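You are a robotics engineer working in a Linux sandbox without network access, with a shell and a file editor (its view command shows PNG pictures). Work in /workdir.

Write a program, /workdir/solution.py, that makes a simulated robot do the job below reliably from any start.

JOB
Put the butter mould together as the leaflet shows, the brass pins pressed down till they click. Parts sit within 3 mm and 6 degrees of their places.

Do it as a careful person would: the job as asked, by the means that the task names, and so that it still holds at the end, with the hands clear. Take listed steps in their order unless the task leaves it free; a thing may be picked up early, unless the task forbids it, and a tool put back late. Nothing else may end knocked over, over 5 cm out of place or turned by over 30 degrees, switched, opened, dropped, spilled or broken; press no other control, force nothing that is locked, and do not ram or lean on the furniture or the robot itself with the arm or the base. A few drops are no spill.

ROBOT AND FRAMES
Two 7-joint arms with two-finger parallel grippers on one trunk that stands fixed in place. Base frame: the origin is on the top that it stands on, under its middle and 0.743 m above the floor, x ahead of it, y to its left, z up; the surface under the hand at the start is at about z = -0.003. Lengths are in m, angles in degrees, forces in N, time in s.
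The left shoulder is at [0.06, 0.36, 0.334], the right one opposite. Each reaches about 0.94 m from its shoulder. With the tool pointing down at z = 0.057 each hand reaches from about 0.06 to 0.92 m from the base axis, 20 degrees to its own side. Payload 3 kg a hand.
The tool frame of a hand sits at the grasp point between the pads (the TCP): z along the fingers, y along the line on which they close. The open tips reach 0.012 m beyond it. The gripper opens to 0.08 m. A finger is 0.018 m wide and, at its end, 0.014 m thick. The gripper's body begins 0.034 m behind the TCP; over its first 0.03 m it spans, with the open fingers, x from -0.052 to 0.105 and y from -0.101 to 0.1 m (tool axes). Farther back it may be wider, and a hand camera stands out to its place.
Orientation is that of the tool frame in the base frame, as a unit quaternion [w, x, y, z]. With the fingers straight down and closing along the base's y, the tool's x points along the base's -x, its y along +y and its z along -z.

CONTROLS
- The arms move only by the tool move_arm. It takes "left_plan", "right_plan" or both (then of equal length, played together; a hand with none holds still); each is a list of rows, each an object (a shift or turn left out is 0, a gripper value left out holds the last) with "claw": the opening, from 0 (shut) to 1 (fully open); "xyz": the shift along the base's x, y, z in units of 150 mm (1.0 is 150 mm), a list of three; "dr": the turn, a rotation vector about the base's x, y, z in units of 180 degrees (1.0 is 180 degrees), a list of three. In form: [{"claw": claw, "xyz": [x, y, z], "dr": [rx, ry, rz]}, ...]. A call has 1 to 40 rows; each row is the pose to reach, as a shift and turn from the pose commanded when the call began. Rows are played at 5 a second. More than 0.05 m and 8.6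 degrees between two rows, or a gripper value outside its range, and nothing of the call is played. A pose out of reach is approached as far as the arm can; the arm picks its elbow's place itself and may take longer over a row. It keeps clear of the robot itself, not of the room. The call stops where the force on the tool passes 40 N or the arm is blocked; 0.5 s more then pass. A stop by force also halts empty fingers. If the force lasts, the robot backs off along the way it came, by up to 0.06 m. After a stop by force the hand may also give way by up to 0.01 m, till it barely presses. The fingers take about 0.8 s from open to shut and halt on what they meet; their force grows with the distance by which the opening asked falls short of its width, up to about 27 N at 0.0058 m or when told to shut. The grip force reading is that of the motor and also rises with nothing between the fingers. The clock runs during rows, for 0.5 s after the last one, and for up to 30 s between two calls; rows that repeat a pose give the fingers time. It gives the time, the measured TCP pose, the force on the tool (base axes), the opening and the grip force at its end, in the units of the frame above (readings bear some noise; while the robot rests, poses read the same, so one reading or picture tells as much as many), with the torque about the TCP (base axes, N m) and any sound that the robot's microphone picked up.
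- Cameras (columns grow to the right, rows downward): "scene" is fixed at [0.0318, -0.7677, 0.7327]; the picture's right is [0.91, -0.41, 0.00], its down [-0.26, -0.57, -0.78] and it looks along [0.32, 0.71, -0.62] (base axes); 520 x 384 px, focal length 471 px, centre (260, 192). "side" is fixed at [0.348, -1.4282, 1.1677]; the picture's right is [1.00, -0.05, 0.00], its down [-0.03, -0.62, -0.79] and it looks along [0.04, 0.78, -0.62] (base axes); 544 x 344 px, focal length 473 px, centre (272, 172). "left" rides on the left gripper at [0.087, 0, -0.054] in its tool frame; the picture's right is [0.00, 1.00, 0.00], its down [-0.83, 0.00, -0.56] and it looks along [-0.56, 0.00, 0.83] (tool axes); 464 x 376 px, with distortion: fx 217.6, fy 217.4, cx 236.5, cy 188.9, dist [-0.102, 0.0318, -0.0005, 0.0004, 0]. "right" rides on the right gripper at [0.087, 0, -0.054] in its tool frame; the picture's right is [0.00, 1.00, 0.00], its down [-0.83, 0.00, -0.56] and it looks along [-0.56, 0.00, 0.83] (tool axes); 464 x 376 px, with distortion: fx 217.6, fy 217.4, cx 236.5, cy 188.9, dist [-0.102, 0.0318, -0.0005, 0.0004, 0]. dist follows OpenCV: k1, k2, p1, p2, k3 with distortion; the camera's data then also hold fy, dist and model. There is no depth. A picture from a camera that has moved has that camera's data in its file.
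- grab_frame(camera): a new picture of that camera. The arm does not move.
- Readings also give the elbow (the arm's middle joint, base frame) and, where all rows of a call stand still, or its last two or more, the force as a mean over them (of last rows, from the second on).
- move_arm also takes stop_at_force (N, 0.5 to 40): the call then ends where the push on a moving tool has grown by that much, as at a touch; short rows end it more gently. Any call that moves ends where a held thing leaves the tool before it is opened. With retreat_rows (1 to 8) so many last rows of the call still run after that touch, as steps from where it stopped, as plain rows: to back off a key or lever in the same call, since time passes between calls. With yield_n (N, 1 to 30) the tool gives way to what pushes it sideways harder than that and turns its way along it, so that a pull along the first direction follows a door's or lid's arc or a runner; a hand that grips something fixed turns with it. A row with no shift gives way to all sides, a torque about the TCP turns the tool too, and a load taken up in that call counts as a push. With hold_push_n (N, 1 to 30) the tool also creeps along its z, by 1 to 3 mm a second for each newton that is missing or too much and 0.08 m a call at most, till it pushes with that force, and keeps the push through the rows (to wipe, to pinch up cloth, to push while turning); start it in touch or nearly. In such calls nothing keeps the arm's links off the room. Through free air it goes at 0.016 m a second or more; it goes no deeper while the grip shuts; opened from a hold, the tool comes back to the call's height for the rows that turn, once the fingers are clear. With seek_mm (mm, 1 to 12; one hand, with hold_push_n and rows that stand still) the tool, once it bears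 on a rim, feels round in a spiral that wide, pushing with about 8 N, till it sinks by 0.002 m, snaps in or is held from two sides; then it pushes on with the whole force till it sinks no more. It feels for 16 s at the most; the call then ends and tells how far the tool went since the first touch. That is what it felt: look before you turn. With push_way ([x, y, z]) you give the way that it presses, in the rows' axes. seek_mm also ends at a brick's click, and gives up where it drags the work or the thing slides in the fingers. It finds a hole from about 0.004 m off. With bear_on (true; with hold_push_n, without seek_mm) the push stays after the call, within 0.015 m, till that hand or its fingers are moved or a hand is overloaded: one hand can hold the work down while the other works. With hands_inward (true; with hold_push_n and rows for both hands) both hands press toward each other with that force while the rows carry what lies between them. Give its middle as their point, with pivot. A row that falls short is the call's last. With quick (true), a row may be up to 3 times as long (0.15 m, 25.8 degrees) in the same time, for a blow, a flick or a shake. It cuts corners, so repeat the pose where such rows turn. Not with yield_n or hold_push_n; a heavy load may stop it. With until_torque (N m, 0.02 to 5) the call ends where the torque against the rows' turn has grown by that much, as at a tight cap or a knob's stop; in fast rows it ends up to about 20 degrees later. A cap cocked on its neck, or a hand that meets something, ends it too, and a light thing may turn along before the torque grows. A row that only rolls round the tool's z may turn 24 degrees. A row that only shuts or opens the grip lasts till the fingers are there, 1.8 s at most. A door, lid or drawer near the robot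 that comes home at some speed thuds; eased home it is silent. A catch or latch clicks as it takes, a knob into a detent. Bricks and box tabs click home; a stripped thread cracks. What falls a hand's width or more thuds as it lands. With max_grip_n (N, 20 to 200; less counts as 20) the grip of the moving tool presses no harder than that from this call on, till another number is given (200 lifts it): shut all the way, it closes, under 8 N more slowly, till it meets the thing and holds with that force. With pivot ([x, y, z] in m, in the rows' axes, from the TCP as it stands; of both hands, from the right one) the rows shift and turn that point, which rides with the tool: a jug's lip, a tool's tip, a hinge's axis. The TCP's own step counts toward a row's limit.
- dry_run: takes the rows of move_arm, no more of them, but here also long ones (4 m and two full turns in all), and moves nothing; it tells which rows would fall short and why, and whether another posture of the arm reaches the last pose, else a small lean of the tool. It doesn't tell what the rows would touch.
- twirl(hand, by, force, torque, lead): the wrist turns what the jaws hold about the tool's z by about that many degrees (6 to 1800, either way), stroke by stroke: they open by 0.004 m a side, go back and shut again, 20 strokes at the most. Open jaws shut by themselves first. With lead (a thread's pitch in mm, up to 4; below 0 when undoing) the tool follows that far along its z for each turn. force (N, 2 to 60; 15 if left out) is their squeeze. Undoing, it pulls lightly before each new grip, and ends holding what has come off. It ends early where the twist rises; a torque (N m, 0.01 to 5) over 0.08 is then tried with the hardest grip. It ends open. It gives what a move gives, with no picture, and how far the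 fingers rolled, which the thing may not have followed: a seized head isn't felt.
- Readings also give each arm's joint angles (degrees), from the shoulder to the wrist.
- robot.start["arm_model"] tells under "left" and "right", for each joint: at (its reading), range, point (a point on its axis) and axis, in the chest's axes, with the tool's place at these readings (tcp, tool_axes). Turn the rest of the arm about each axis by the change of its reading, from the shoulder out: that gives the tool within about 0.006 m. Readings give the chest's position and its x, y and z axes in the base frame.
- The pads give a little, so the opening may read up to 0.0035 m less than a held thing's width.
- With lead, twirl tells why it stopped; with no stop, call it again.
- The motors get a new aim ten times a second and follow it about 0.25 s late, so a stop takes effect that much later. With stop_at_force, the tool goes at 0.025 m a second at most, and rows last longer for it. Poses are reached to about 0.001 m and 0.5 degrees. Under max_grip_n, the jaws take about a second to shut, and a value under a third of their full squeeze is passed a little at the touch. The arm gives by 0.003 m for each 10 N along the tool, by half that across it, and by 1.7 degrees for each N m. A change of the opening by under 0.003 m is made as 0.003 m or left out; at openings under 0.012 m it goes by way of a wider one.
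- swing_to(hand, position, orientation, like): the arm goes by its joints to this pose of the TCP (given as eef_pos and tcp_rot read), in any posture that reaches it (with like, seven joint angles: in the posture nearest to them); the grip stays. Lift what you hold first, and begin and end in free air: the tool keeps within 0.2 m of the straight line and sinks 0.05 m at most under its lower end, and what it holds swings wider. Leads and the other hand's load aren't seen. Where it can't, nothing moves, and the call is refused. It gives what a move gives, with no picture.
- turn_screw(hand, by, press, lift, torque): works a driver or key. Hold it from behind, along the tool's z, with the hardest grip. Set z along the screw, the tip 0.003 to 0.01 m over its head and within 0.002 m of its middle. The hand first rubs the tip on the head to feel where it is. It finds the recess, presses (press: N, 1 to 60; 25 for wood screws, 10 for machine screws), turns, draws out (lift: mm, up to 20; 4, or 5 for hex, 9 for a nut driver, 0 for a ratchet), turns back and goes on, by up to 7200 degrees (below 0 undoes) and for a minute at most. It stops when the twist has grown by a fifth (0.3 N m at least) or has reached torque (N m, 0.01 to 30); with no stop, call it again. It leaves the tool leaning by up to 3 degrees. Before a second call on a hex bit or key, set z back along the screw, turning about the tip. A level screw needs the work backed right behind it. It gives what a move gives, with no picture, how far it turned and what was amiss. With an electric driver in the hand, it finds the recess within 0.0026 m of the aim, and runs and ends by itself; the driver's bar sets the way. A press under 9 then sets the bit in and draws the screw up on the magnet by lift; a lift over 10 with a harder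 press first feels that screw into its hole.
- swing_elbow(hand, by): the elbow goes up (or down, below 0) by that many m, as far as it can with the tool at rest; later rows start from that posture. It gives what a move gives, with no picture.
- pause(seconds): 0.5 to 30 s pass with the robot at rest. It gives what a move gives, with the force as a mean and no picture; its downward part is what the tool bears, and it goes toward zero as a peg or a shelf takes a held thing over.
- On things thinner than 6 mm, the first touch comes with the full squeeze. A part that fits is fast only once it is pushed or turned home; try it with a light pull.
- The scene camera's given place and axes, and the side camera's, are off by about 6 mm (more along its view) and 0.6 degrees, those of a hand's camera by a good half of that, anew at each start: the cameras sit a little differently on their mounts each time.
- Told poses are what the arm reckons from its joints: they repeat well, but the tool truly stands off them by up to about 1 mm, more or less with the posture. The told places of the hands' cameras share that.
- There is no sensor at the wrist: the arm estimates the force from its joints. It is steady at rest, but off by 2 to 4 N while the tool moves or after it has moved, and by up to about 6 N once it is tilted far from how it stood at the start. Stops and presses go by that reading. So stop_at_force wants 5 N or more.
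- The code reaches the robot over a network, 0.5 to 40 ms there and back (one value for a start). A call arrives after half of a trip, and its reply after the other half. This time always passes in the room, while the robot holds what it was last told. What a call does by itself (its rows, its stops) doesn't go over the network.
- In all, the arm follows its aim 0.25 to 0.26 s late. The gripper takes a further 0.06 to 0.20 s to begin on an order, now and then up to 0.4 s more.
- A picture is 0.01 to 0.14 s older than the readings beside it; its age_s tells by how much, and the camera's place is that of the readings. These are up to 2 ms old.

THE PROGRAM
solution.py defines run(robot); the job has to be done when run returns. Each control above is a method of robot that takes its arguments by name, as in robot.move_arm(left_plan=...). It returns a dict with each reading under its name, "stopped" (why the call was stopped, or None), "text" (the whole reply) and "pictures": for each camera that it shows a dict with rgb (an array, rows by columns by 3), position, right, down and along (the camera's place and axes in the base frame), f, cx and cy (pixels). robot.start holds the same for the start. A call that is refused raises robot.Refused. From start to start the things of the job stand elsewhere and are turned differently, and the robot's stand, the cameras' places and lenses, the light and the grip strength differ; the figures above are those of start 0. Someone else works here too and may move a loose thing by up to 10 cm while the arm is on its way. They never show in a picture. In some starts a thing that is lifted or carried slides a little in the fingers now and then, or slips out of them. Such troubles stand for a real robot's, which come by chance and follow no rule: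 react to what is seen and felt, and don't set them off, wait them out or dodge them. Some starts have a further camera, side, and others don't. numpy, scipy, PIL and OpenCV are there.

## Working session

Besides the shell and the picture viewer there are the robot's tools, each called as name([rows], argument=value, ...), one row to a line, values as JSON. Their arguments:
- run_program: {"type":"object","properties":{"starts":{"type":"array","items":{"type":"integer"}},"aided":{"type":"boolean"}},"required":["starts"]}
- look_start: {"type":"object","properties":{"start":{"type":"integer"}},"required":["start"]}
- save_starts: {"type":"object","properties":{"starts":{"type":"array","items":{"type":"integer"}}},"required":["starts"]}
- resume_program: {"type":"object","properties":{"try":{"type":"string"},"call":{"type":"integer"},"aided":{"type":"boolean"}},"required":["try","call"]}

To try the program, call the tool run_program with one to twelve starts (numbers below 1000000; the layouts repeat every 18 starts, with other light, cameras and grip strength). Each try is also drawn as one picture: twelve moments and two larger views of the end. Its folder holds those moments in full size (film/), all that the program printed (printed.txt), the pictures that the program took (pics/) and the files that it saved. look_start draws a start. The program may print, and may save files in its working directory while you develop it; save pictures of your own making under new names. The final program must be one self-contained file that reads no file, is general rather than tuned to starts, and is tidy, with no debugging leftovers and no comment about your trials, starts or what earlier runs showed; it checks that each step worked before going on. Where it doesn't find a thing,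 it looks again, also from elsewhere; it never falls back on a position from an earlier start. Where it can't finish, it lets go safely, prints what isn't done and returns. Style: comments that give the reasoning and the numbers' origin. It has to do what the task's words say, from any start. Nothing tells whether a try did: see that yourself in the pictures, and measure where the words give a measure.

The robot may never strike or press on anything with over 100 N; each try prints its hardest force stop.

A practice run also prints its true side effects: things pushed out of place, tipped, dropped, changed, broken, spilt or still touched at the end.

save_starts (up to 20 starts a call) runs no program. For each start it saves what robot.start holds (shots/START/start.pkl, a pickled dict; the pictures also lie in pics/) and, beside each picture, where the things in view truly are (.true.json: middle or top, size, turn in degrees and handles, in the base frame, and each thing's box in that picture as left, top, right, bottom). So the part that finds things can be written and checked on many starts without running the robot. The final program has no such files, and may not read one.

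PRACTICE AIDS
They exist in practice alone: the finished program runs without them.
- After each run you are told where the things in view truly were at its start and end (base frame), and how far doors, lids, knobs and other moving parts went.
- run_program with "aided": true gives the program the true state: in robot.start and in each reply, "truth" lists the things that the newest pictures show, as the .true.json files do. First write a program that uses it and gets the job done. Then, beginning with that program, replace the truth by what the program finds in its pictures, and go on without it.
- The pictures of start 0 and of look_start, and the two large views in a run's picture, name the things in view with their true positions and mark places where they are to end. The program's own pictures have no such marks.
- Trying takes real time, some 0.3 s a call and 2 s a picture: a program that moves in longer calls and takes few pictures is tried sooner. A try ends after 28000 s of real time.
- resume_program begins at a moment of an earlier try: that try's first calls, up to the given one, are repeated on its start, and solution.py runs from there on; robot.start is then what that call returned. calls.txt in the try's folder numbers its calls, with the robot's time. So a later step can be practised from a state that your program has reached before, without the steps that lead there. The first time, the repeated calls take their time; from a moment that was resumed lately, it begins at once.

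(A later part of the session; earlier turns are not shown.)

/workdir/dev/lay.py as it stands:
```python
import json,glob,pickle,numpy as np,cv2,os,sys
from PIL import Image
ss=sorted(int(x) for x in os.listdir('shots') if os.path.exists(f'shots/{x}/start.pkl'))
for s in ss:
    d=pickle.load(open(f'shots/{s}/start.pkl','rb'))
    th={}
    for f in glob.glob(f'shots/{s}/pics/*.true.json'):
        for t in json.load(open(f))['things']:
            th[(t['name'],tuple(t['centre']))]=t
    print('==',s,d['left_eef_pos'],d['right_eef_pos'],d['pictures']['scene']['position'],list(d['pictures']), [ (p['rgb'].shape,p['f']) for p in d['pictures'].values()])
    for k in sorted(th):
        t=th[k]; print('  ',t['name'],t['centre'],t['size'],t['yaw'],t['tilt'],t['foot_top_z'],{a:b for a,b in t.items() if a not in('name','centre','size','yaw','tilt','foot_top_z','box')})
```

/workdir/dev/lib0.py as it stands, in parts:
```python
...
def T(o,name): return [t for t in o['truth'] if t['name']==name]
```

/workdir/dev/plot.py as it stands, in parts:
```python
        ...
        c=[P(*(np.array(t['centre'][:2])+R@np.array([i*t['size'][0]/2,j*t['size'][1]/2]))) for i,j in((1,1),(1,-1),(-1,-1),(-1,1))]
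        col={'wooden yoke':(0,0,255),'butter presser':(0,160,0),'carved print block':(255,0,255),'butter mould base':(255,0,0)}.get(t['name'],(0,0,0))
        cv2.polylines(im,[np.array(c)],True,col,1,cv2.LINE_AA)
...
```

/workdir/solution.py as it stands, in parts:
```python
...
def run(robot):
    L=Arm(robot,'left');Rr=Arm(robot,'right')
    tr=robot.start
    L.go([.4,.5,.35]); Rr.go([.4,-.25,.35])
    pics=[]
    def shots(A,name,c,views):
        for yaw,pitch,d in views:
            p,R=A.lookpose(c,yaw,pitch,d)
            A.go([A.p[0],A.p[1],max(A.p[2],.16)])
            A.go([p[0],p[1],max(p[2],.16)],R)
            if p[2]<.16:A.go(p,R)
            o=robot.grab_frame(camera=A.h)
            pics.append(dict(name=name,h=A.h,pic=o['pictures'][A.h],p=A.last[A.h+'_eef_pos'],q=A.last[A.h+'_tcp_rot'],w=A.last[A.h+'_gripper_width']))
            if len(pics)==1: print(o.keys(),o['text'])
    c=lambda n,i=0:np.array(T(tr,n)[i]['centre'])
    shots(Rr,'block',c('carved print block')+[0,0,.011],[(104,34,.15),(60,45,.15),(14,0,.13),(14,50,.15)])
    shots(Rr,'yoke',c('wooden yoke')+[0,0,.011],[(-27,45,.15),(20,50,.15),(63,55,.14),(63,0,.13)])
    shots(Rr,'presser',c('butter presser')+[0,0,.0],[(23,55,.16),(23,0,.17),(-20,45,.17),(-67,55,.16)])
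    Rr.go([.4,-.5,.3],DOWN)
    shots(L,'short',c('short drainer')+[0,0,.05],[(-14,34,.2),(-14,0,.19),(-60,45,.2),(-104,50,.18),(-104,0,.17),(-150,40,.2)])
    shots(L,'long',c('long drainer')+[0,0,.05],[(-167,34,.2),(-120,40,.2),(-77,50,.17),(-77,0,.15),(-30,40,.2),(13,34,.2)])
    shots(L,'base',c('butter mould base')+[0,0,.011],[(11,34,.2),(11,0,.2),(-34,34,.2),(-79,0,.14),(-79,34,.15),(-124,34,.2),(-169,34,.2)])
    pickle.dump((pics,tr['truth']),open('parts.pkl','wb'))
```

View /workdir/dev/a.png

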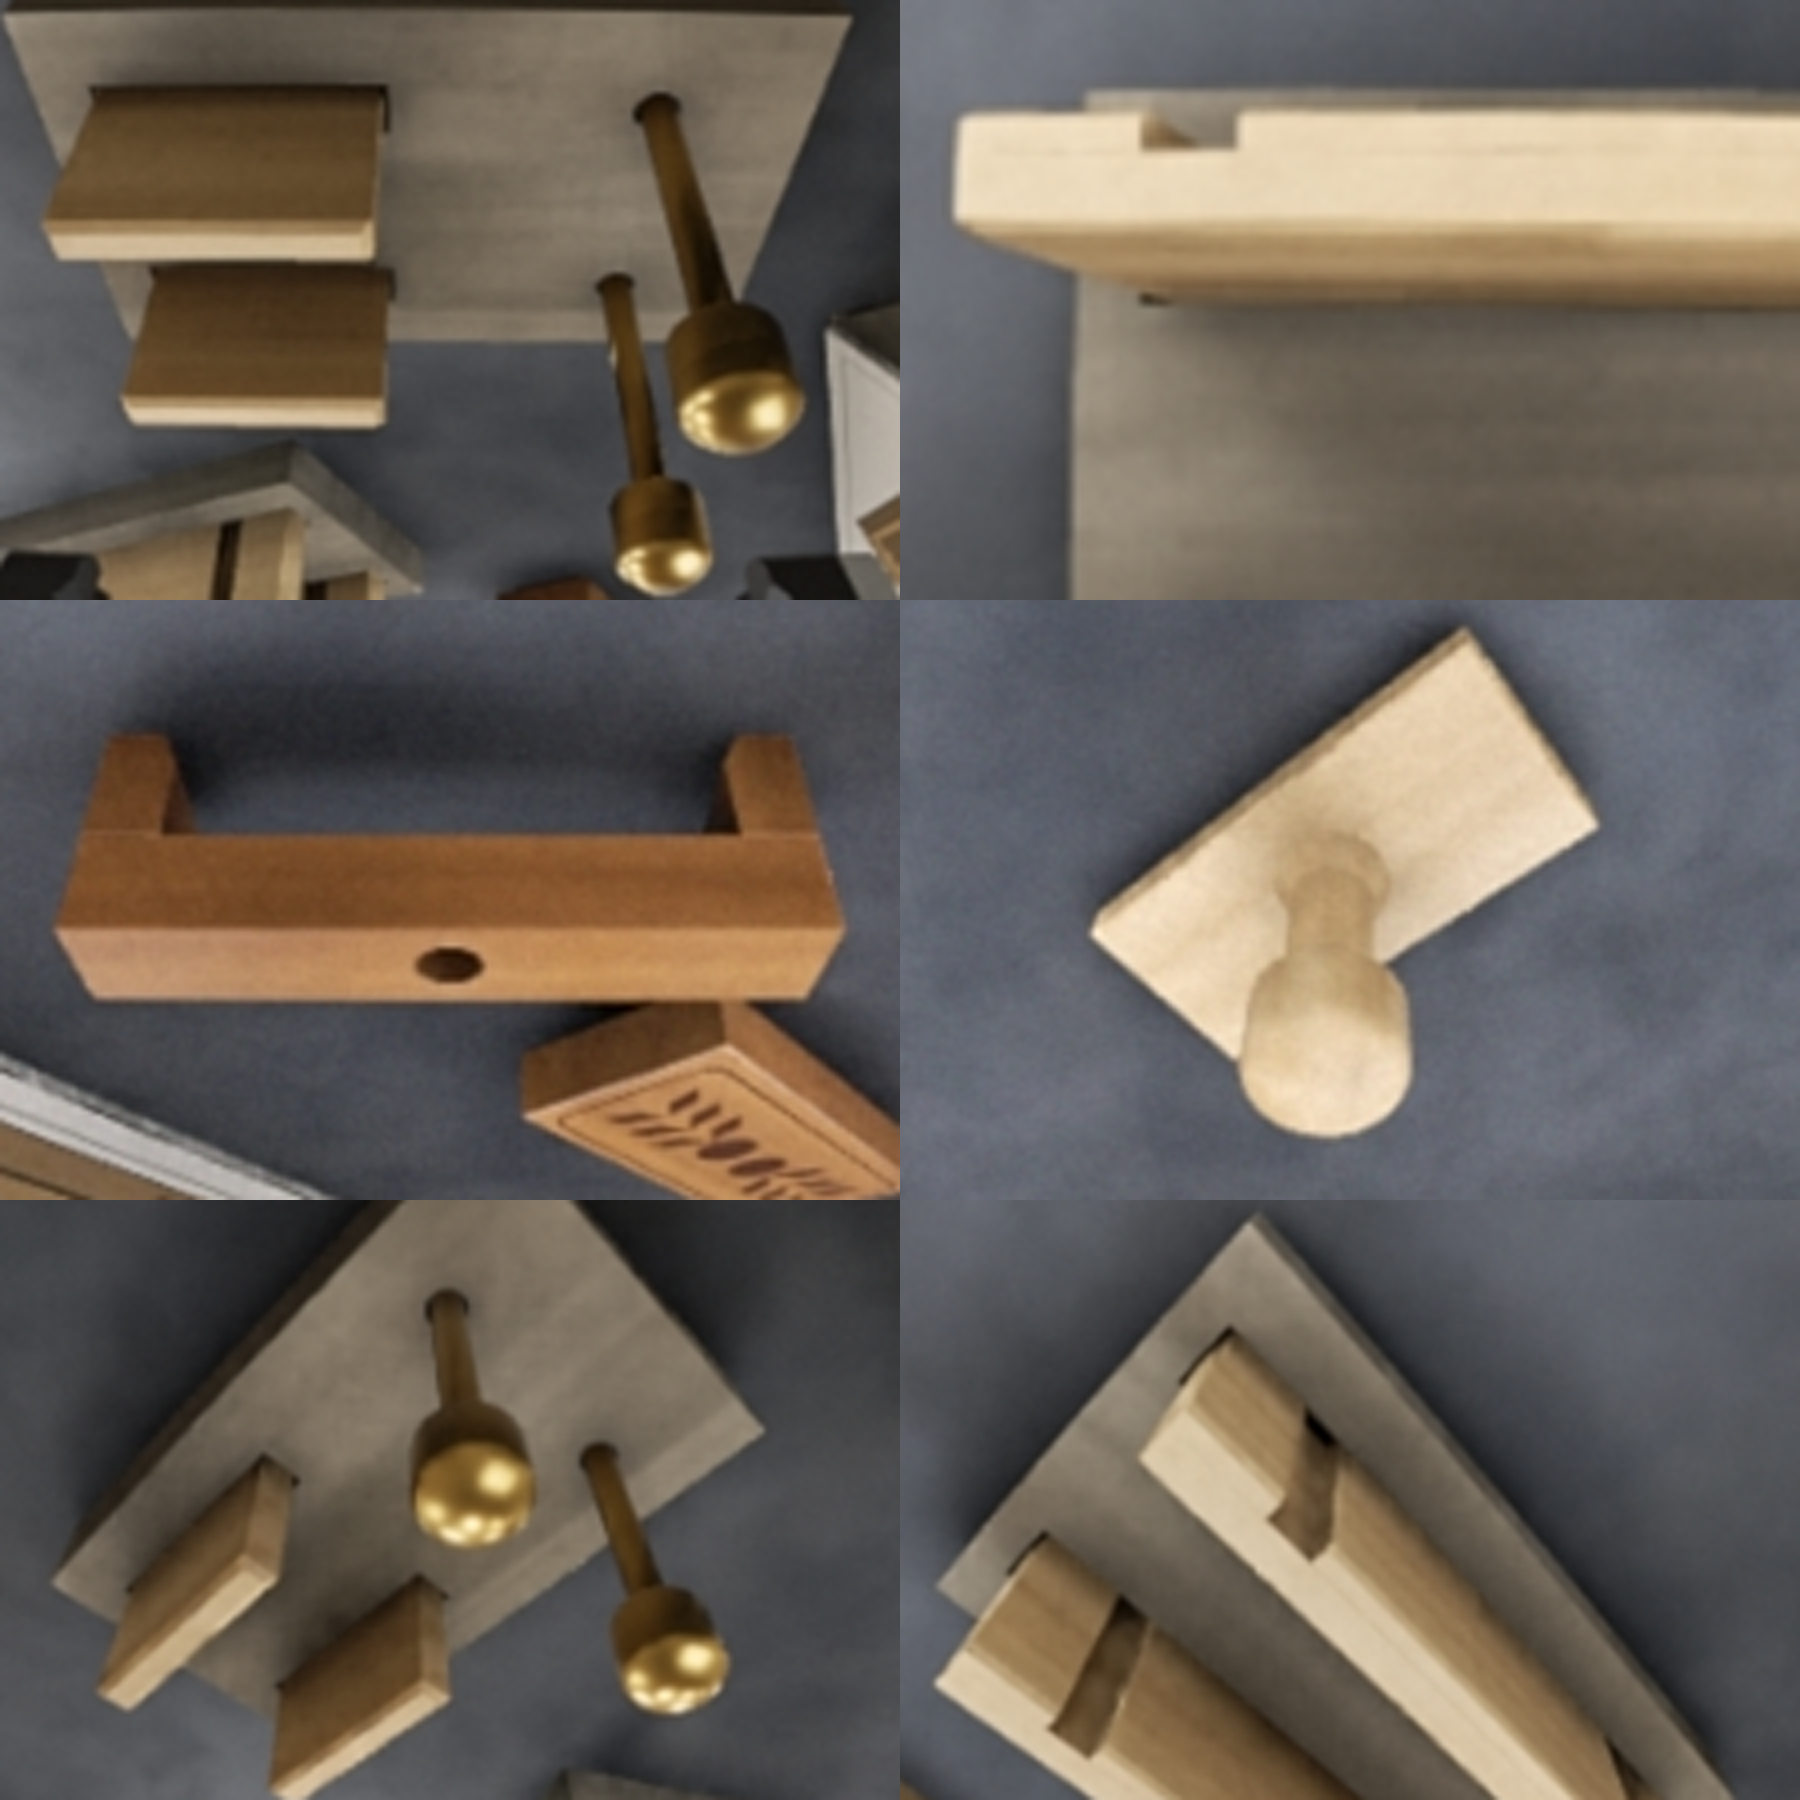

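save_starts(starts=[18,23,25,36,41,43])

```text
shots/18: start.pkl, pics/000_scene.true.json, pics/000_right.true.json, pics/000_left.true.json, pics/000_side.true.json
shots/23: start.pkl, pics/000_scene.true.json, pics/000_right.true.json, pics/000_left.true.json, pics/000_side.true.json
shots/25: start.pkl, pics/000_scene.true.json, pics/000_right.true.json, pics/000_left.true.json, pics/000_side.true.json
shots/36: start.pkl, pics/000_scene.true.json, pics/000_right.true.json, pics/000_left.true.json, pics/000_side.true.json
shots/41: start.pkl, pics/000_scene.true.json, pics/000_right.true.json, pics/000_left.true.json, pics/000_side.true.json
shots/43: start.pkl, pics/000_scene.true.json, pics/000_right.true.json, pics/000_left.true.json, pics/000_side.true.json
```

```bash
cd /workdir; python3 dev/lay.py > dev/lay.txt; for s in 0 18 36 23 41 25 43; do grep -A14 "== $s " dev/lay.txt | grep -E "== $s |base|leaflet|short|yoke" | cut -c1-130; done; python3 - <<'E'
import pickle,os,numpy as np
from scipy.spatial.transform import Rotation as Rot
for s in (0,18,36,1,2,3):
    d=pickle.load(open(f'shots/{s}/start.pkl','rb'))
    for h in ('left','right'):
        p=d['pictures'][h];R=np.array(d['arm_model'][h]['tool_axes']).T
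        print(s,h,(R.T@(p['position']-d[h+'_eef_pos'])).round(4),(R.T@p['along']).round(4),(R.T@p['right']).round(4),p['f'],p['cx'],p['dist'])
E
```

```text
== 0 [0.5498, 0.2453, 0.2762] [0.5883, -0.2376, 0.239] [ 0.0318 -0.7677  0.7327] ['scene', 'right', 'left', 'side'] [((384, 520, 3
   butter mould base [0.228, -0.105, 0.008] [0.21, 0.116, 0.022] -169.0 0 [-0.003, 0.019] {}
   leaflet [0.649, 0.018, 0.129] [0.42, 0.193, 0.265] -82.0 0 [-0.003, 0.262] {}
   short drainer [0.415, 0.317, 0.012] [0.104, 0.17, 0.03] -104.0 0 [-0.003, 0.027] {}
   wooden yoke [0.429, -0.15, 0.015] [0.018, 0.104, 0.036] 63.0 0 [-0.003, 0.033] {}
   wooden yoke [0.634, -0.38, 0.015] [0.018, 0.104, 0.036] -104.0 0 [-0.003, 0.033] {}
== 18 [0.626, 0.2599, 0.3378] [0.5853, -0.1849, 0.2481] [ 0.0247 -0.7694  0.7058] ['scene', 'right', 'left', 'side'] [((384, 520, 
   butter mould base [0.228, -0.105, 0.006] [0.21, 0.116, 0.022] -169.0 0 [-0.005, 0.017] {}
   leaflet [0.649, 0.018, 0.128] [0.42, 0.193, 0.265] -82.0 0 [-0.005, 0.261] {}
   short drainer [0.415, 0.317, 0.01] [0.104, 0.17, 0.03] -104.0 0 [-0.005, 0.025] {}
   wooden yoke [0.429, -0.15, 0.013] [0.018, 0.104, 0.036] 63.0 0 [-0.005, 0.031] {}
   wooden yoke [0.634, -0.38, 0.013] [0.018, 0.104, 0.036] -104.0 0 [-0.005, 0.031] {}
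== 36 [0.5507, 0.2844, 0.2682] [0.6148, -0.2342, 0.34] [ 0.0325 -0.8021  0.681 ] ['scene', 'right', 'left', 'side'] [((384, 520, 3
   butter mould base [0.228, -0.105, 0.004] [0.21, 0.116, 0.022] -169.0 0 [-0.007, 0.015] {}
   leaflet [0.649, 0.018, 0.126] [0.42, 0.193, 0.265] -82.0 0 [-0.007, 0.258] {}
   short drainer [0.414, 0.317, 0.008] [0.104, 0.17, 0.03] -104.0 0 [-0.007, 0.023] {}
   wooden yoke [0.429, -0.15, 0.011] [0.018, 0.104, 0.036] 63.0 0 [-0.007, 0.029] {}
   wooden yoke [0.634, -0.38, 0.011] [0.018, 0.104, 0.036] -104.0 0 [-0.007, 0.029] {}
== 23 [0.3737, 0.4595, 0.267] [0.6005, 0.0848, 0.2396] [-0.1129 -0.2106  0.8452] ['scene', 'right', 'left', 'side'] [((384, 520, 3
   butter mould base [0.329, 0.245, 0.004] [0.21, 0.116, 0.022] -6.0 0 [-0.007, 0.015] {}
   leaflet [0.639, 0.137, 0.125] [0.42, 0.193, 0.265] -102.0 0 [-0.007, 0.258] {}
   short drainer [0.475, 0.598, 0.008] [0.104, 0.17, 0.03] -74.0 0 [-0.007, 0.023] {}
   wooden yoke [0.353, -0.039, 0.011] [0.018, 0.104, 0.036] 164.0 0 [-0.007, 0.029] {}
   wooden yoke [0.387, -0.218, 0.011] [0.018, 0.104, 0.036] -97.0 0 [-0.007, 0.029] {}
== 41 [0.3845, 0.4439, 0.2979] [0.6108, 0.0669, 0.2919] [-0.1771 -0.1454  0.8265] ['scene', 'right', 'left', 'side'] [((384, 520, 
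   butter mould base [0.329, 0.245, 0.001] [0.21, 0.116, 0.022] -6.0 0 [-0.01, 0.012] {}
   leaflet [0.639, 0.137, 0.123] [0.42, 0.193, 0.265] -102.0 0 [-0.01, 0.255] {}
   short drainer [0.475, 0.598, 0.005] [0.104, 0.17, 0.03] -74.0 0 [-0.01, 0.02] {}
   wooden yoke [0.353, -0.039, 0.008] [0.018, 0.104, 0.036] 164.0 0 [-0.01, 0.026] {}
   wooden yoke [0.387, -0.218, 0.008] [0.018, 0.104, 0.036] -97.0 0 [-0.01, 0.026] {}
== 25 [0.5637, -0.0704, 0.2338] [0.3681, -0.4618, 0.3267] [ 0.4215 -1.2722  0.9125] ['scene', 'right', 'left', 'side'] [((384, 520
   butter mould base [0.273, -0.286, 0.003] [0.21, 0.116, 0.022] 45.0 0 [-0.008, 0.014] {}
   leaflet [0.574, 0.015, 0.125] [0.42, 0.193, 0.265] -53.0 0 [-0.008, 0.257] {}
   wooden yoke [0.618, -0.533, 0.01] [0.018, 0.104, 0.036] -23.0 0 [-0.008, 0.028] {}
   wooden yoke [0.706, -0.274, 0.01] [0.018, 0.104, 0.036] -116.0 0 [-0.008, 0.028] {}
== 43 [0.6118, 0.0046, 0.2916] [0.4007, -0.5397, 0.2647] [ 0.4017 -1.1628  1.0353] ['scene', 'right', 'left', 'side'] [((384, 520,
   butter mould base [0.273, -0.286, 0.004] [0.21, 0.116, 0.022] 45.0 0 [-0.007, 0.015] {}
   leaflet [0.574, 0.015, 0.125] [0.42, 0.193, 0.265] -53.0 0 [-0.007, 0.258] {}
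   wooden yoke [0.618, -0.533, 0.011] [0.018, 0.104, 0.036] -23.0 0 [-0.007, 0.029] {}
   wooden yoke [0.706, -0.274, 0.011] [0.018, 0.104, 0.036] -116.0 0 [-0.007, 0.029] {}
0 left [ 0.0856 -0.0015 -0.0539] [-0.5626  0.0009  0.8267] [ 9.e-04  1.e+00 -5.e-04] 217.6 236.5 [-0.102   0.0318 -0.0005  0.0004  0.    ]
0 right [ 0.0866 -0.0007 -0.053 ] [-0.5627  0.0009  0.8267] [ 1.e-03  1.e+00 -4.e-04] 217.6 236.5 [-0.102   0.0318 -0.0005  0.0004  0.    ]
18 left [ 0.0856 -0.0012 -0.0539] [-0.562  -0.0018  0.8271] [-1.9e-03  1.0e+00  8.0e-04] 217.6 236.5 [-0.102   0.0318 -0.0005  0.0004  0.    ]
18 right [ 0.0865 -0.0008 -0.0531] [-0.562  -0.0019  0.8271] [-2.1e-03  1.0e+00  7.0e-04] 217.6 236.5 [-0.102   0.0318 -0.0005  0.0004  0.    ]
36 left [ 0.0856 -0.0013 -0.0541] [-0.5612  0.0015  0.8277] [ 0.      1.     -0.0019] 217.6 236.5 [-0.102   0.0318 -0.0005  0.0004  0.    ]
36 right [ 0.0861 -0.0008 -0.0533] [-0.5613  0.0015  0.8276] [-2.e-04  1.e+00 -2.e-03] 217.6 236.5 [-0.102   0.0318 -0.0005  0.0004  0.    ]
1 left [ 0.0858 -0.0012 -0.054 ] [-5.613e-01  4.000e-04  8.277e-01] [7.e-04 1.e+00 1.e-04] 217.6 236.5 [-0.102   0.0318 -0.0005  0.0004  0.    ]
1 right [ 0.0862 -0.0006 -0.0531] [-5.613e-01  3.000e-04  8.277e-01] [9.e-04 1.e+00 1.e-04] 217.6 236.5 [-0.102   0.0318 -0.0005  0.0004  0.    ]
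2 left [ 0.0856 -0.0013 -0.054 ] [-5.619e-01 -1.000e-04  8.273e-01] [-8.e-04  1.e+00 -3.e-04] 217.6 236.5 [-0.102   0.0318 -0.0005  0.0004  0.    ]
2 right [ 0.0863 -0.0007 -0.0532] [-5.622e-01 -4.000e-04  8.271e-01] [-9.e-04  1.e+00 -2.e-04] 217.6 236.5 [-0.102   0.0318 -0.0005  0.0004  0.    ]
3 left [ 0.0856 -0.0011 -0.0538] [-0.562   0.001   0.8271] [ 6.e-04  1.e+00 -7.e-04] 217.6 236.5 [-0.102   0.0318 -0.0005  0.0004  0.    ]
3 right [ 0.0865 -0.0007 -0.0534] [-0.5619  0.0011  0.8273] [ 5.e-04  1.e+00 -9.e-04] 217.6 236.5 [-0.102   0.0318 -0.0005  0.0004  0.    ]
```

```bash
cd /workdir/dev; cat > vis0.py <<'E'
import numpy as np, cv2, itertools, pickle
from scipy.spatial import ConvexHull
from scipy.spatial.transform import Rotation as Rot
from scipy.ndimage import map_coordinates
MM=1e-3
def pose(p=(0,0,0),R=None):
    T=np.eye(4);T[:3,3]=p
    if R is not None:T[:3,:3]=R
    return T
def rot(ax,d): return Rot.from_euler(ax,d,degrees=True).as_matrix()
def inv(T): return pose(-T[:3,:3].T@T[:3,3],T[:3,:3].T)
def apply(T,P): return np.asarray(P)@T[:3,:3].T+T[:3,3]
def nudge(d): return pose(d[:3],Rot.from_rotvec(d[3:]).as_matrix())
def gap(T): return np.r_[T[:3,3],Rot.from_matrix(T[:3,:3]).as_rotvec()]
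def q2R(q): return Rot.from_quat([q[1],q[2],q[3],q[0]]).as_matrix()
def box(x,y,z,c=0):
    r=[np.array(a if np.ndim(a) else(-a/2,a/2),float) for a in(x,y,z)]
    out=[]
    for k in itertools.product((0,1),repeat=3):
        p=np.array([r[i][k[i]] for i in range(3)]);s=1-2*np.array(k)
        out+= [p+c*s*(1-e) for e in np.eye(3)] if c else [p]
    return np.array(out)*MM
def lathe(prof,n=24):
    a=np.arange(n)*2*np.pi/n
    return np.vstack([np.c_[r*np.cos(a),r*np.sin(a),np.full(n,z)] for r,z in prof])*MM
def ring(x,y,z,r): return lathe([(r,z)],16)+np.array([x,y,0])*MM
def frame(x,y,z,l,w): return np.array([(x+i*l/2,y+j*w/2,z) for i,j in((1,1),(-1,1),(-1,-1),(1,-1))])*MM
class Shape:
    def __init__(s,solids,marks=()):
        s.planes=[];E=[];N=[];O=[];k=0
        for m,V in enumerate(solids):
            h=ConvexHull(V);s.planes.append(np.unique(h.equations.round(6),axis=0))
            for f,nb in enumerate(h.neighbors):
                for i,g in enumerate(nb):
                    if g>f and h.equations[f,:3]@h.equations[g,:3]<.9999:
                        E.append(np.delete(h.simplices[f],i)+k);N.append((h.equations[f,:3],h.equations[g,:3]));O.append(m)
            k+=len(V)
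        for V in marks:
            for i in range(len(V)):E.append((k+i,k+(i+1)%len(V)));N.append(((0,0,1),(0,0,1)));O.append(-1)
            k+=len(V)
        s.V=np.vstack(list(solids)+list(marks));s.E=np.array(E);s.N=np.array(N,float);s.O=np.array(O);s.solids=solids
    def hides(s,eye,P,own=None,grow=.0003):
        hid=np.zeros(len(P),bool)
        for m,pl in enumerate(s.planes):
            a=P@pl[:,:3].T+pl[:,3]-grow;b=pl[:,:3]@eye+pl[:,3]-grow
            with np.errstate(all='ignore'):t=a/(a-b)
            lo=np.where(a>0,t,0).max(1);hi=np.where(b>0,t,1).min(1)
            h=(lo<=hi)&~((a>0)&(b>0)).any(1)
            hid|=h if own is None else h&(own!=m)
        return hid
    def samples(s,eye,step):
        A,B=s.V[s.E[:,0]],s.V[s.E[:,1]];to=eye-(A+B)/2;d=np.linalg.norm(to,axis=1)
        fr=np.einsum('ijk,ik->ij',s.N,to)/d[:,None]
        sil=(fr[:,0]>0)!=(fr[:,1]>0)
        crease=(fr>.12).all(1)&((np.einsum('ij,ij->i',s.N[:,0],s.N[:,1])<.3)|(s.O<0))
        e=np.flatnonzero(sil|crease)
        c=np.r_[0,np.cumsum(np.linalg.norm(np.cross(B-A,to),axis=1)[e]/d[e]**2/step)]
        u=np.arange(.5,c[-1]);i=np.searchsorted(c,u)-1;t=(u-c[i])/(c[i+1]-c[i]);e=e[i]
        P=A[e]+(B-A)[e]*t[:,None];ok=~s.hides(eye,P+(s.O[e]<0)[:,None]*np.array([0,0,.0005]),s.O[e])
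        e,t=e[ok],t[ok]
        return P[ok],(B-A)[e],s.N[e].sum(1),sil[e],e,t
class Body:
    def __init__(s,kind,T):s.kind=kind;s.T=T
class View:
    def __init__(s,pic,hand,mounts,tool=None,w=.08):
        s.pic=pic;s.hand=hand;s.mounts=mounts;s.tool=tool;s.w=w
        R=Rot.from_matrix(np.c_[pic['right'],pic['down'],pic['along']]).as_matrix()
        s.told=pose(pic['position'],R);s.jit=np.zeros(6)
        s.img=cv2.GaussianBlur(pic['rgb'].astype(np.float32),(0,0),.6)
    @property
    def T(s):return s.told@nudge(s.mounts[s.hand]+s.jit)
    def project(s,P):
        c=apply(inv(s.T),P);z=np.maximum(c[...,2],1e-3);x,y=c[...,0]/z,c[...,1]/z;p=s.pic
        k1,k2,p1,p2,k3=p.get('dist',[0]*5);r=x*x+y*y;g=1+r*(k1+r*(k2+r*k3))
        return np.stack([p['cx']+p['f']*(x*g+2*p1*x*y+p2*(r+2*x*x))+OFF[0],p['cy']+p.get('fy',p['f'])*(y*g+p1*(r+2*y*y)+2*p2*x*y)+OFF[1]],-1)
OFF=[-.5,-.5]
def fingers(w):
    w=w*500
    return Shape([np.vstack([box(19,(s*w,s*(w+15)),(-10,11)),box(23,(s*w,s*(w+28)),(-50,-30))]) for s in(1,-1)]+[box(44,204,(-60,-36))])
def sample(img,uv): return cv2.remap(img,uv[...,0].astype(np.float32),uv[...,1].astype(np.float32),cv2.INTER_CUBIC,borderMode=cv2.BORDER_REPLICATE)
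def edges(v,b,bodies,SH,rng):
    eye=v.T[:3,3];P,D,N,sil,e,t=SH[b.kind].samples(apply(inv(b.T),eye),3/v.pic['f'])
    X=apply(b.T,P);uv=v.project(X);H,W=v.img.shape[:2]
    ok=(uv>4).all(1)&(uv<(W-5,H-5)).all(1)&(apply(inv(v.T),X)[:,2]>.02)
    for o in bodies:
        if o is not b and ok.any(): ok[ok]=~SH[o.kind].hides(apply(inv(o.T),eye),apply(inv(o.T),X[ok]),grow=.001)
    if not hasattr(v,'fs'):v.fs=fingers(v.w)
    if ok.any():ok[ok]=~v.fs.hides(apply(inv(v.tool),eye),apply(inv(v.tool),X[ok]),grow=.002)
    if ok.sum()<3:return None
    P,D,N,sil,e,t,X,uv=[a[ok] for a in(P,D,N,sil,e,t,X,uv)]
    J=np.stack([(v.project(X+d)-uv)/1e-5 for d in np.eye(3)*1e-5],2)
    tg=np.einsum('nij,nj->ni',J,D@b.T[:3,:3].T);tg/=np.linalg.norm(tg,axis=1)[:,None];n=tg[:,::-1]*(1,-1)
    g=np.einsum('ni,nij->nj',n,J);sg=np.where(np.einsum('ni,ni->n',g,N@b.T[:3,:3].T)<0,-1,1)[:,None];n=n*sg;g=g*sg
    s=np.arange(-rng-1,rng+1.01,.5)
    pr=sum(sample(v.img,(uv+k*tg)[:,None]+s[None,:,None]*n[:,None]) for k in(-1,0,1))/3
    G=np.linalg.norm(pr[:,2:]-pr[:,:-2],axis=2);s=s[2:-2]
    pk=(G[:,1:-1]>=G[:,:-2])&(G[:,1:-1]>G[:,2:])
    sc=G[:,1:-1]*pk*np.exp(-.5*(s/rng*1.5)**2);i=sc.argmax(1);k=np.arange(len(i))
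    a,m,c=G[k,i],G[k,i+1],G[k,i+2];r=s[i]+.25*np.clip((a-c)/np.minimum(a-2*m+c,-1e-6),-1,1)
    w=np.clip((m-4)/15,0,1)*pk[k,i]
    return dict(P=P,X=X,uv=uv,n=n,g=g,r=r,w=w,e=e,t=t,sil=sil)
def overlay(v,obs,k=3):
    im=cv2.resize(v.pic['rgb'][:,:,::-1].copy(),None,fx=k,fy=k,interpolation=cv2.INTER_CUBIC)
    for o in obs:
        if o is None: continue
        for u,r,w in zip(o['uv'],o['r'],o['w']):
            cv2.circle(im,tuple(np.round(((u+.5)*k-.5)*16).astype(int)),16,(0,255,0) if abs(r)<.5 and w>.2 else(0,0,255),-1,cv2.LINE_AA,4)
    return im
E
cat > shapefit.py <<'E'
from vis0 import *
import vis0,sys
TH=dict(bl=210,bw=116,bh=22,sy=33,sl=178,sw=16,rl=92,rw=36,hx=78,hr=4.7,
 kl=108,kw=50,k0=6,k1=21.5,kc=1, dl=176,dt=14,dh=64,gx=61,gw=12,gd=5,dc=1, et=10,ew=61,eh=56,ec=1.5,
 yt=18,yl=104,yh=36,yb=20,yi=41,yf=43.5,yc=5,yr=4.7, pl=107,pw=49,ph=10,pc=1,kr=16,kz0=52,kz1=72,kz2=78,kr2=11,kz3=80,sr=10,
 nr=4,hR=10,h0=84,h1=102,h2=106,hr2=5,Ll=200,Lw=116,Lh=20,Sl=170,Sw=104,Sh=30)
def geo(t):
    class t_:pass
    t_.__dict__
    t=type('t',(),t)
    y0=t.dt/2-t.gd
    return {
 'butter mould base':([box(t.bl,t.bw,(0,t.bh))],[frame(0,s*t.sy,t.bh,t.sl,t.sw) for s in(1,-1)]+[frame(0,0,t.bh,t.rl,t.rw)]+[ring(s*t.hx,0,t.bh,t.hr) for s in(1,-1)]),
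 'carved print block':([box(t.kl,t.kw,(t.k0,t.k1),t.kc),box(88,32,(0,t.k0))],[]),
 'grooved side':([np.minimum(box(t.dl,t.dt,(0,t.dh),t.dc),[1,y0*MM,1])]+[np.clip(box(t.dl,t.dt,(0,t.dh),t.dc),[a*MM,y0*MM,-1],[b*MM,1,1]) for a,b in((-99,-t.gx-t.gw/2),(-t.gx+t.gw/2,t.gx-t.gw/2),(t.gx+t.gw/2,99))],[]),
 'end piece':([box(t.et,t.ew,(0,t.eh),t.ec)],[]),
 'wooden yoke':([box(t.yt,t.yl,(t.yb,t.yh))]+[np.vstack([box(t.yt,(s*t.yi,s*t.yl/2),(t.yc,t.yb)),box(t.yt,(s*t.yf,s*t.yl/2),(0,1))]) for s in(1,-1)],[ring(0,0,t.yh,t.yr)]),
 'butter presser':([box(t.pl,t.pw,(0,t.ph),t.pc),lathe([(t.sr,t.ph),(t.sr,50)]),lathe([(t.sr,t.kz0-6),(t.kr,t.kz0),(t.kr,t.kz1),(t.kr2,t.kz2),(2,t.kz3)])],[]),
 'brass pin':([lathe([(t.nr,0),(t.nr,t.h0)]),lathe([(t.hR,t.h0),(t.hR,t.h1),(t.hr2,t.h2)])],[]),
 'long drainer':([box(t.Lw,t.Ll,(0,t.Lh))],[]),'short drainer':([box(t.Sw,t.Sl,(0,t.Sh))],[])}
pics,tr=pickle.load(open(sys.argv[1],'rb'))
mounts={'left':np.zeros(6),'right':np.zeros(6)}
views=[View(x['pic'],x['h'],mounts,pose(x['p'],q2R(x['q'])),x['w']) for i,x in enumerate(pics) if i not in(11,28,29,30)]
for h in mounts:
    a=np.array([gap(inv(v.tool)@v.told) for v in views if v.hand==h]);print(h,a.mean(0).round(4),(a.std(0)*[1e3,1e3,1e3,57,57,57]).round(3))
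bodies=[Body(t['name'],pose([*t['centre'][:2],t['centre'][2]-t['size'][2]/2],rot('z',t['yaw']))) for t in tr if t['name']!='leaflet']
T0=[b.T.copy() for b in bodies];keys=list(TH);TH0=dict(TH)
def allV(th): return {k:np.vstack(a+b) for k,(a,b) in geo(th).items()}
tz=-.003
for it,rng in enumerate([8,8,6,5,4,3,3,2,2,2,2,1.5,1.5,1.5]):
    SH={k:Shape(*g) for k,g in geo(TH).items()};V0=allV(TH);dV=[allV({**TH,k:TH[k]+.01}) for k in keys]
    dV={k:np.stack([(d[k]-V0[k])/.01 for d in dV],2) for k in V0}
    nb,nv=len(bodies),len(views);n=12+6*nb+6*nv+len(keys)+1;H=np.zeros((n,n));gv=np.zeros(n);rs=[];OB=[]
    for vi,v in enumerate(views):
        OB.append([])
        for bi,b in enumerate(bodies):
            o=edges(v,b,bodies,SH,rng)
            if o is None:continue
            OB[-1].append(o)
            gb=o['g']@b.T[:3,:3];gc=o['g']@v.T[:3,:3];Jc=-np.c_[gc,np.cross(apply(inv(v.T),o['X']),gc)]
            E=SH[b.kind].E[o['e']];dP=dV[b.kind][E[:,0]]*(1-o['t'])[:,None,None]+dV[b.kind][E[:,1]]*o['t'][:,None,None]
            J=np.c_[Jc,gb,np.cross(o['P'],gb),Jc,np.einsum('ni,nik->nk',gb,dP)]
            ix=np.r_[np.arange(6)+6*(v.hand=='right'),12+6*bi+np.arange(6),12+6*nb+6*vi+np.arange(6),12+6*nb+6*nv+np.arange(len(keys))]
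            w=o['w']/(1+(o['r']/(rng/5))**2)/.5**2
            H[np.ix_(ix,ix)]+=J.T@(J*w[:,None]);gv[ix]+=J.T@(w*o['r']);rs.append(o['r'][o['w']>.5])
    def prior(i,val,sig):
        i=np.arange(len(val))+i;H[i,i]+=1/np.square(sig);gv[i]-=val/np.square(sig)
    prior(0,mounts['left'],[.003]*3+[.006]*3);prior(6,mounts['right'],[.003]*3+[.006]*3)
    for bi,b in enumerate(bodies):
        flat=b.kind not in('grooved side','end piece','brass pin')
        prior(12+6*bi,gap(inv(T0[bi])@b.T),[.002,.002,.002 if flat else .0005]+[1e-4 if flat else .01]*2+[.02])
        if flat:
            j=np.zeros(n);j[12+6*bi+2]=1;j[-1]=-1;H+=np.outer(j,j)*1e10;gv-=j*(b.T[2,3]-tz)*1e10
    for vi,v in enumerate(views):prior(12+6*nb+6*vi,v.jit,[.0004]*3+[.0015]*3)
    prior(12+6*nb+6*nv,np.array([TH[k]-TH0[k] for k in keys]),[.001 if it<3 or k in('bl','Ll','Sl','yl') else 2 for k in keys])
    d=np.linalg.solve(H,gv);mounts['left']+=d[:6];mounts['right']+=d[6:12];tz+=d[-1]
    for bi,b in enumerate(bodies):b.T=b.T@nudge(d[12+6*bi:][:6])
    for vi,v in enumerate(views):v.jit+=d[12+6*nb+6*vi:][:6]
    for i,k in enumerate(keys):TH[k]+=d[12+6*nb+6*nv+i]
    rs=np.concatenate(rs);print(rng,len(rs),np.median(abs(rs)).round(3))
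U=np.array([1e3]*3+[57.3]*3);np.set_printoptions(suppress=True,linewidth=200)
print({k:round(float(x),2) for k,x in TH.items()},tz)
for h in mounts:print(h,(mounts[h]*U).round(2))
for b,T in zip(bodies,T0):print(b.kind,((b.T-T)[:3,3]*1e3).round(2),(gap(inv(T)@b.T)*U)[3:].round(2))
print('jit',(np.array([v.jit for v in views]).std(0)*U).round(3))
for i,(v,o) in enumerate(zip(views,OB)):cv2.imwrite(f'ov/{i}.png',overlay(v,o))
E
mkdir -p ov; time python3 shapefit.py ../runs/005_start0/parts.pkl; python3 -c "
import cv2,numpy as np
I=[cv2.imread(f'ov/{i}.png')[200:900,350:1050] for i in (5,10,14,18,24,8)]
cv2.imwrite('a.png',np.vstack([np.hstack(I[:3]),np.hstack(I[3:])]))"
```

```text
left [ 8.5600e-02 -1.4000e-03 -5.3900e-02 -4.6810e-01 -4.6730e-01  1.5184e+00] [0.148 0.169 0.157 0.067 0.056 0.044]
right [ 8.6300e-02 -7.0000e-04 -5.3200e-02 -4.6850e-01 -4.6800e-01  1.5183e+00] [0.198 0.124 0.19  0.067 0.065 0.046]
8 15214 2.167
8 15275 0.653
6 15104 0.326
5 15036 0.274
4 14963 0.133
3 15246 0.122
3 14959 0.115
2 14889 0.111
2 15188 0.11
2 14893 0.111
2 14890 0.107
1.5 14835 0.106
1.5 14837 0.106
1.5 15096 0.107
{'bl': 210.0, 'bw': 116.05, 'bh': 21.23, 'sy': 32.94, 'sl': 177.39, 'sw': 15.23, 'rl': 93.22, 'rw': 37.11, 'hx': 78.0, 'hr': 4.52, 'kl': 107.58, 'kw': 49.98, 'k0': 4.92, 'k1': 20.9, 'kc': 0.62, 'dl': 176.78, 'dt': 13.09, 'dh': 63.7, 'gx': 60.49, 'gw': 10.98, 'gd': 4.38, 'dc': 0.48, 'et': 10.76, 'ew': 61.58, 'eh': 54.41, 'ec': 0.41, 'yt': 18.13, 'yl': 104.0, 'yh': 35.4, 'yb': 19.61, 'yi': 40.57, 'yf': 43.32, 'yc': 5.82, 'yr': 4.58, 'pl': 107.03, 'pw': 49.5, 'ph': 11.96, 'pc': 1.54, 'kr': 14.9, 'kz0': 56.84, 'kz1': 74.1, 'kz2': 77.4, 'kr2': 12.42, 'kz3': 80.46, 'sr': 9.1, 'nr': 3.86, 'hR': 9.45, 'h0': 87.72, 'h1': 103.12, 'h2': 107.05, 'hr2': 5.22, 'Ll': 200.0, 'Lw':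 115.79, 'Lh': 19.05, 'Sl': 170.0, 'Sw': 103.94, 'Sh': 28.88} -0.0025311564125437337
left [ 2.09  0.48 -4.99  0.46 -0.25 -0.16]
right [ 1.99 -2.42  1.48  0.21  0.12  0.01]
butter mould base [0.13 0.24 0.47] [0.   0.   0.15]
carved print block [-0.34  0.47  1.47] [-0.   -0.    0.24]
grooved side [ 0.35  0.06 -0.05] [ 0.45 -0.03 -0.43]
end piece [-0.33  0.1  -0.26] [0.07 0.44 0.04]
wooden yoke [-0.09  0.04  0.47] [-0.   -0.   -0.04]
grooved side [-0.27  0.69  0.03] [ 0.46 -0.07 -0.43]
end piece [-0.03 -0.57  0.16] [-0.07 -0.08 -0.01]
wooden yoke [-0.15  0.47  0.47] [ 0.   -0.    0.09]
butter presser [-0.23  0.73  0.47] [-0.    0.   -0.49]
brass pin [-0.16 -0.03  0.22] [-0.11 -0.08  0.06]
brass pin [ 0.29 -0.2   0.15] [-0.11  0.12 -0.08]
short drainer [-0.34  0.    0.47] [ 0.    0.   -0.03]
long drainer [0.64 0.42 0.47] [ 0.    0.   -0.41]
jit [0.337 0.304 0.367 0.038 0.046 0.039]
real	0m12.054s
user	0m20.133s
sys	0m0.198s
```

View /workdir/dev/a.png

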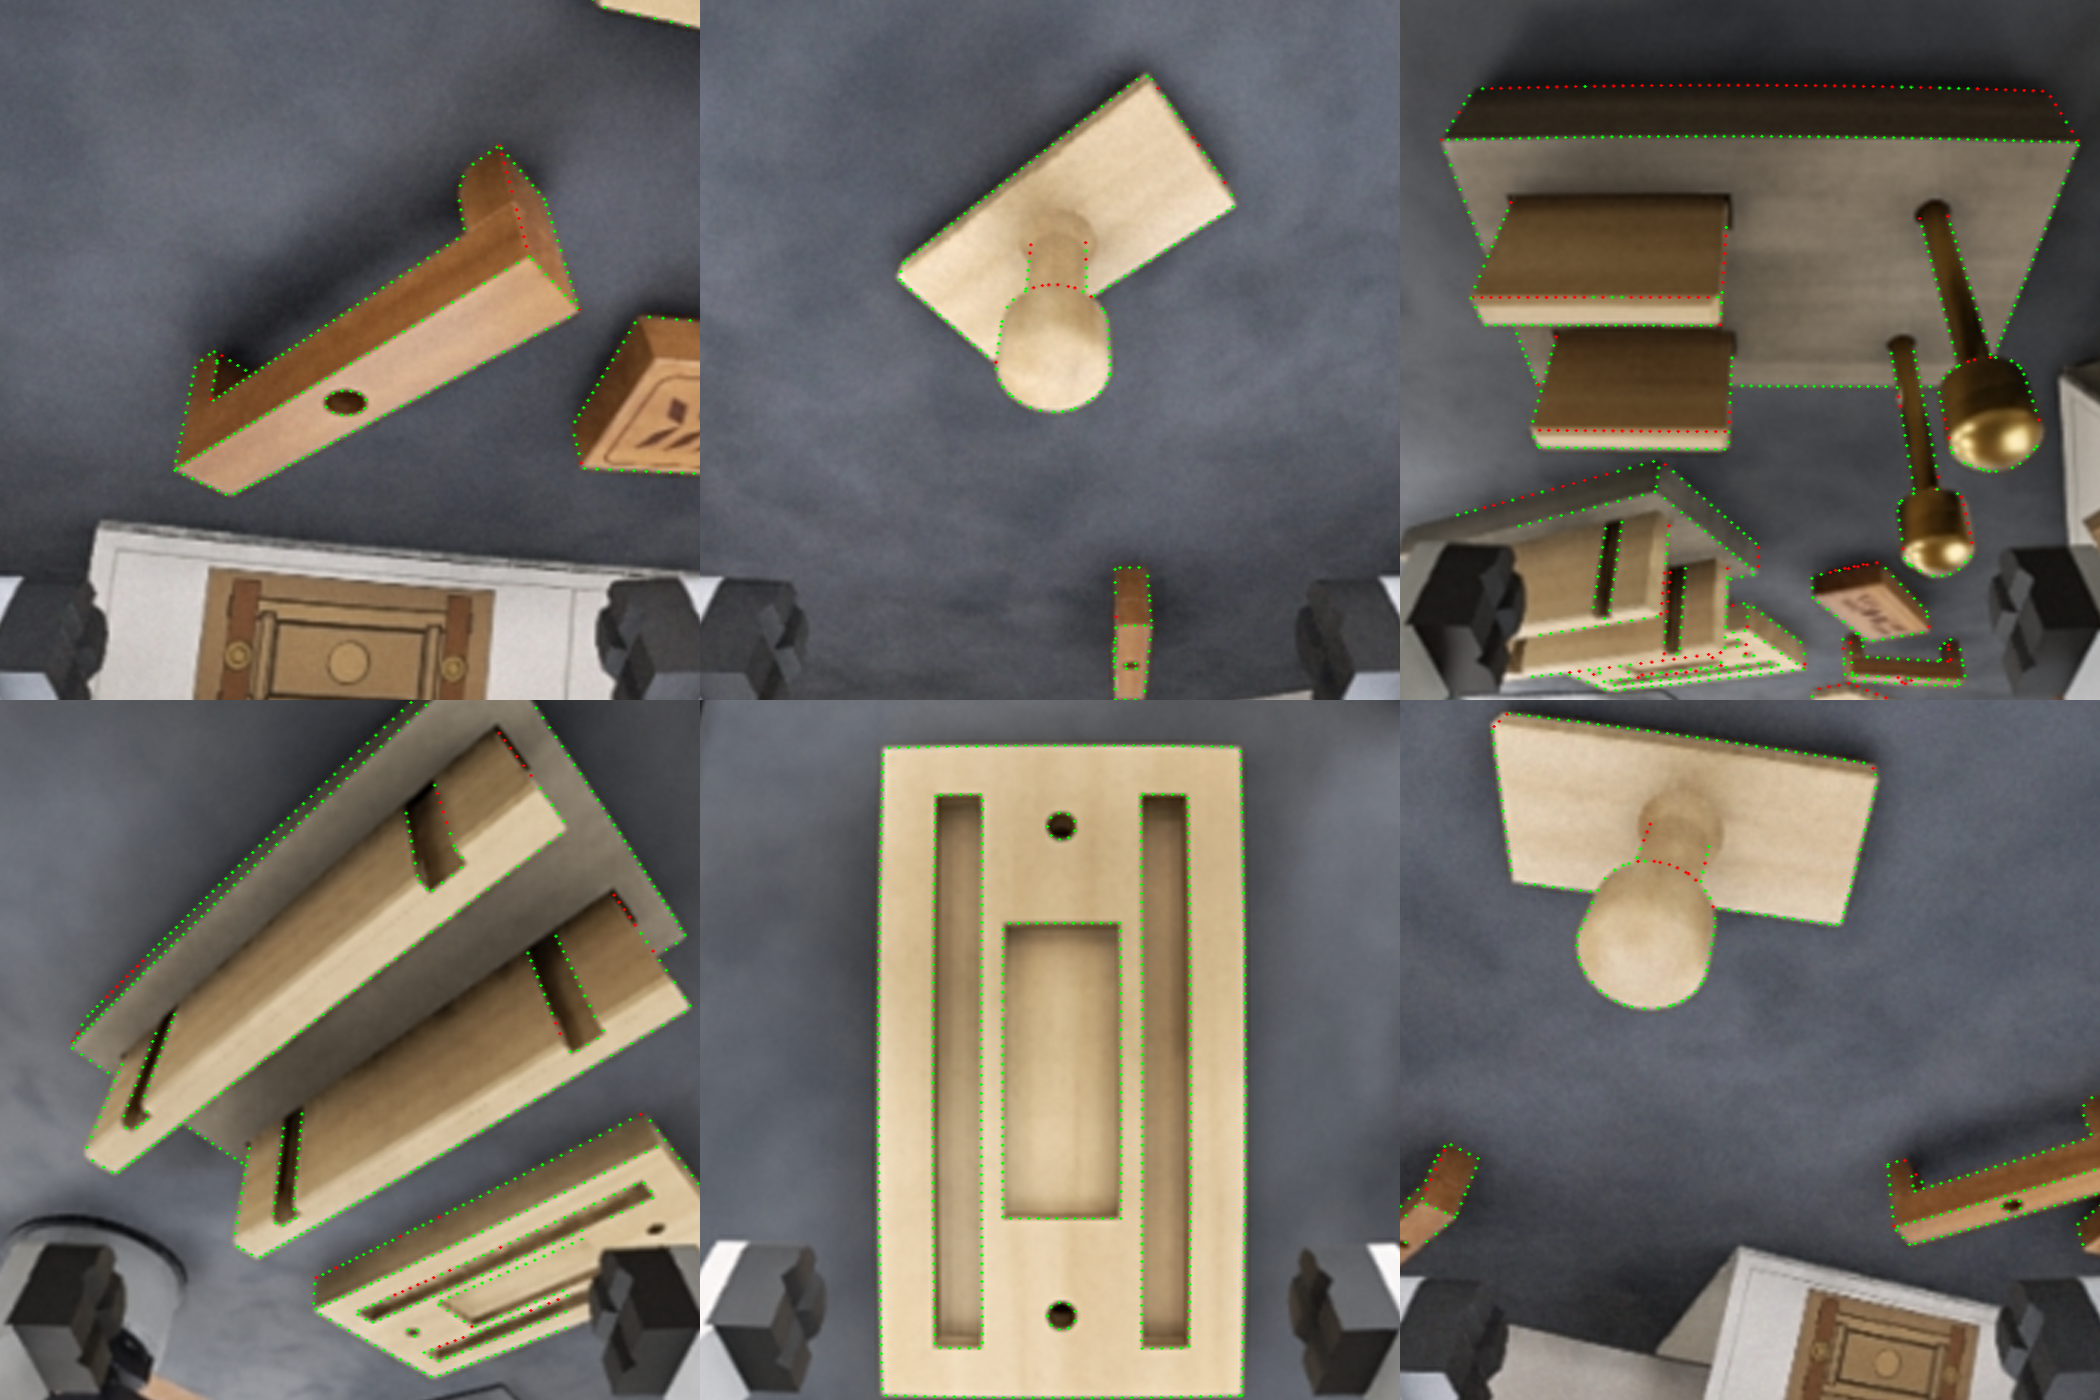

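```bash
cd /workdir/dev; cat > t1.py <<'E'
from vis0 import *
ims=[]
X,Y=np.meshgrid(np.arange(1.3,-.5,-.006),np.arange(1.4,-1.4,-.006),indexing='ij');P=np.stack([X,Y,0*X-.005],-1)
for s in (0,1,3,6,8,9,11,12,14,15,16,25):
    d=pickle.load(open(f'../shots/{s}/start.pkl','rb'))
    v=View(d['pictures']['side'],'s',{'s':np.zeros(6)});uv=v.project(P).astype(np.float32)
    im=cv2.remap(v.pic['rgb'][:,:,::-1],uv[...,0],uv[...,1],1)
    for y in(.36,0,-.36):cv2.circle(im,(int((1.4-y)/.006),int((1.24)/.006)),6,(0,0,255),2)
    for y in np.arange(-1,1.1,.5):cv2.line(im,(int((1.4-y)/.006),0),(int((1.4-y)/.006),400),(0,255,0),1)
    for x in(0,.5,1):cv2.line(im,(0,int((1.3-x)/.006)),(600,int((1.3-x)/.006)),(0,255,0),1)
    cv2.putText(im,str(s),(5,25),0,1,(0,0,255),2);ims.append(im)
cv2.imwrite('a.png',np.vstack([np.hstack(ims[i:i+4]) for i in(0,4,8)]))
E
python3 t1.py
```

```text
(no output)
```

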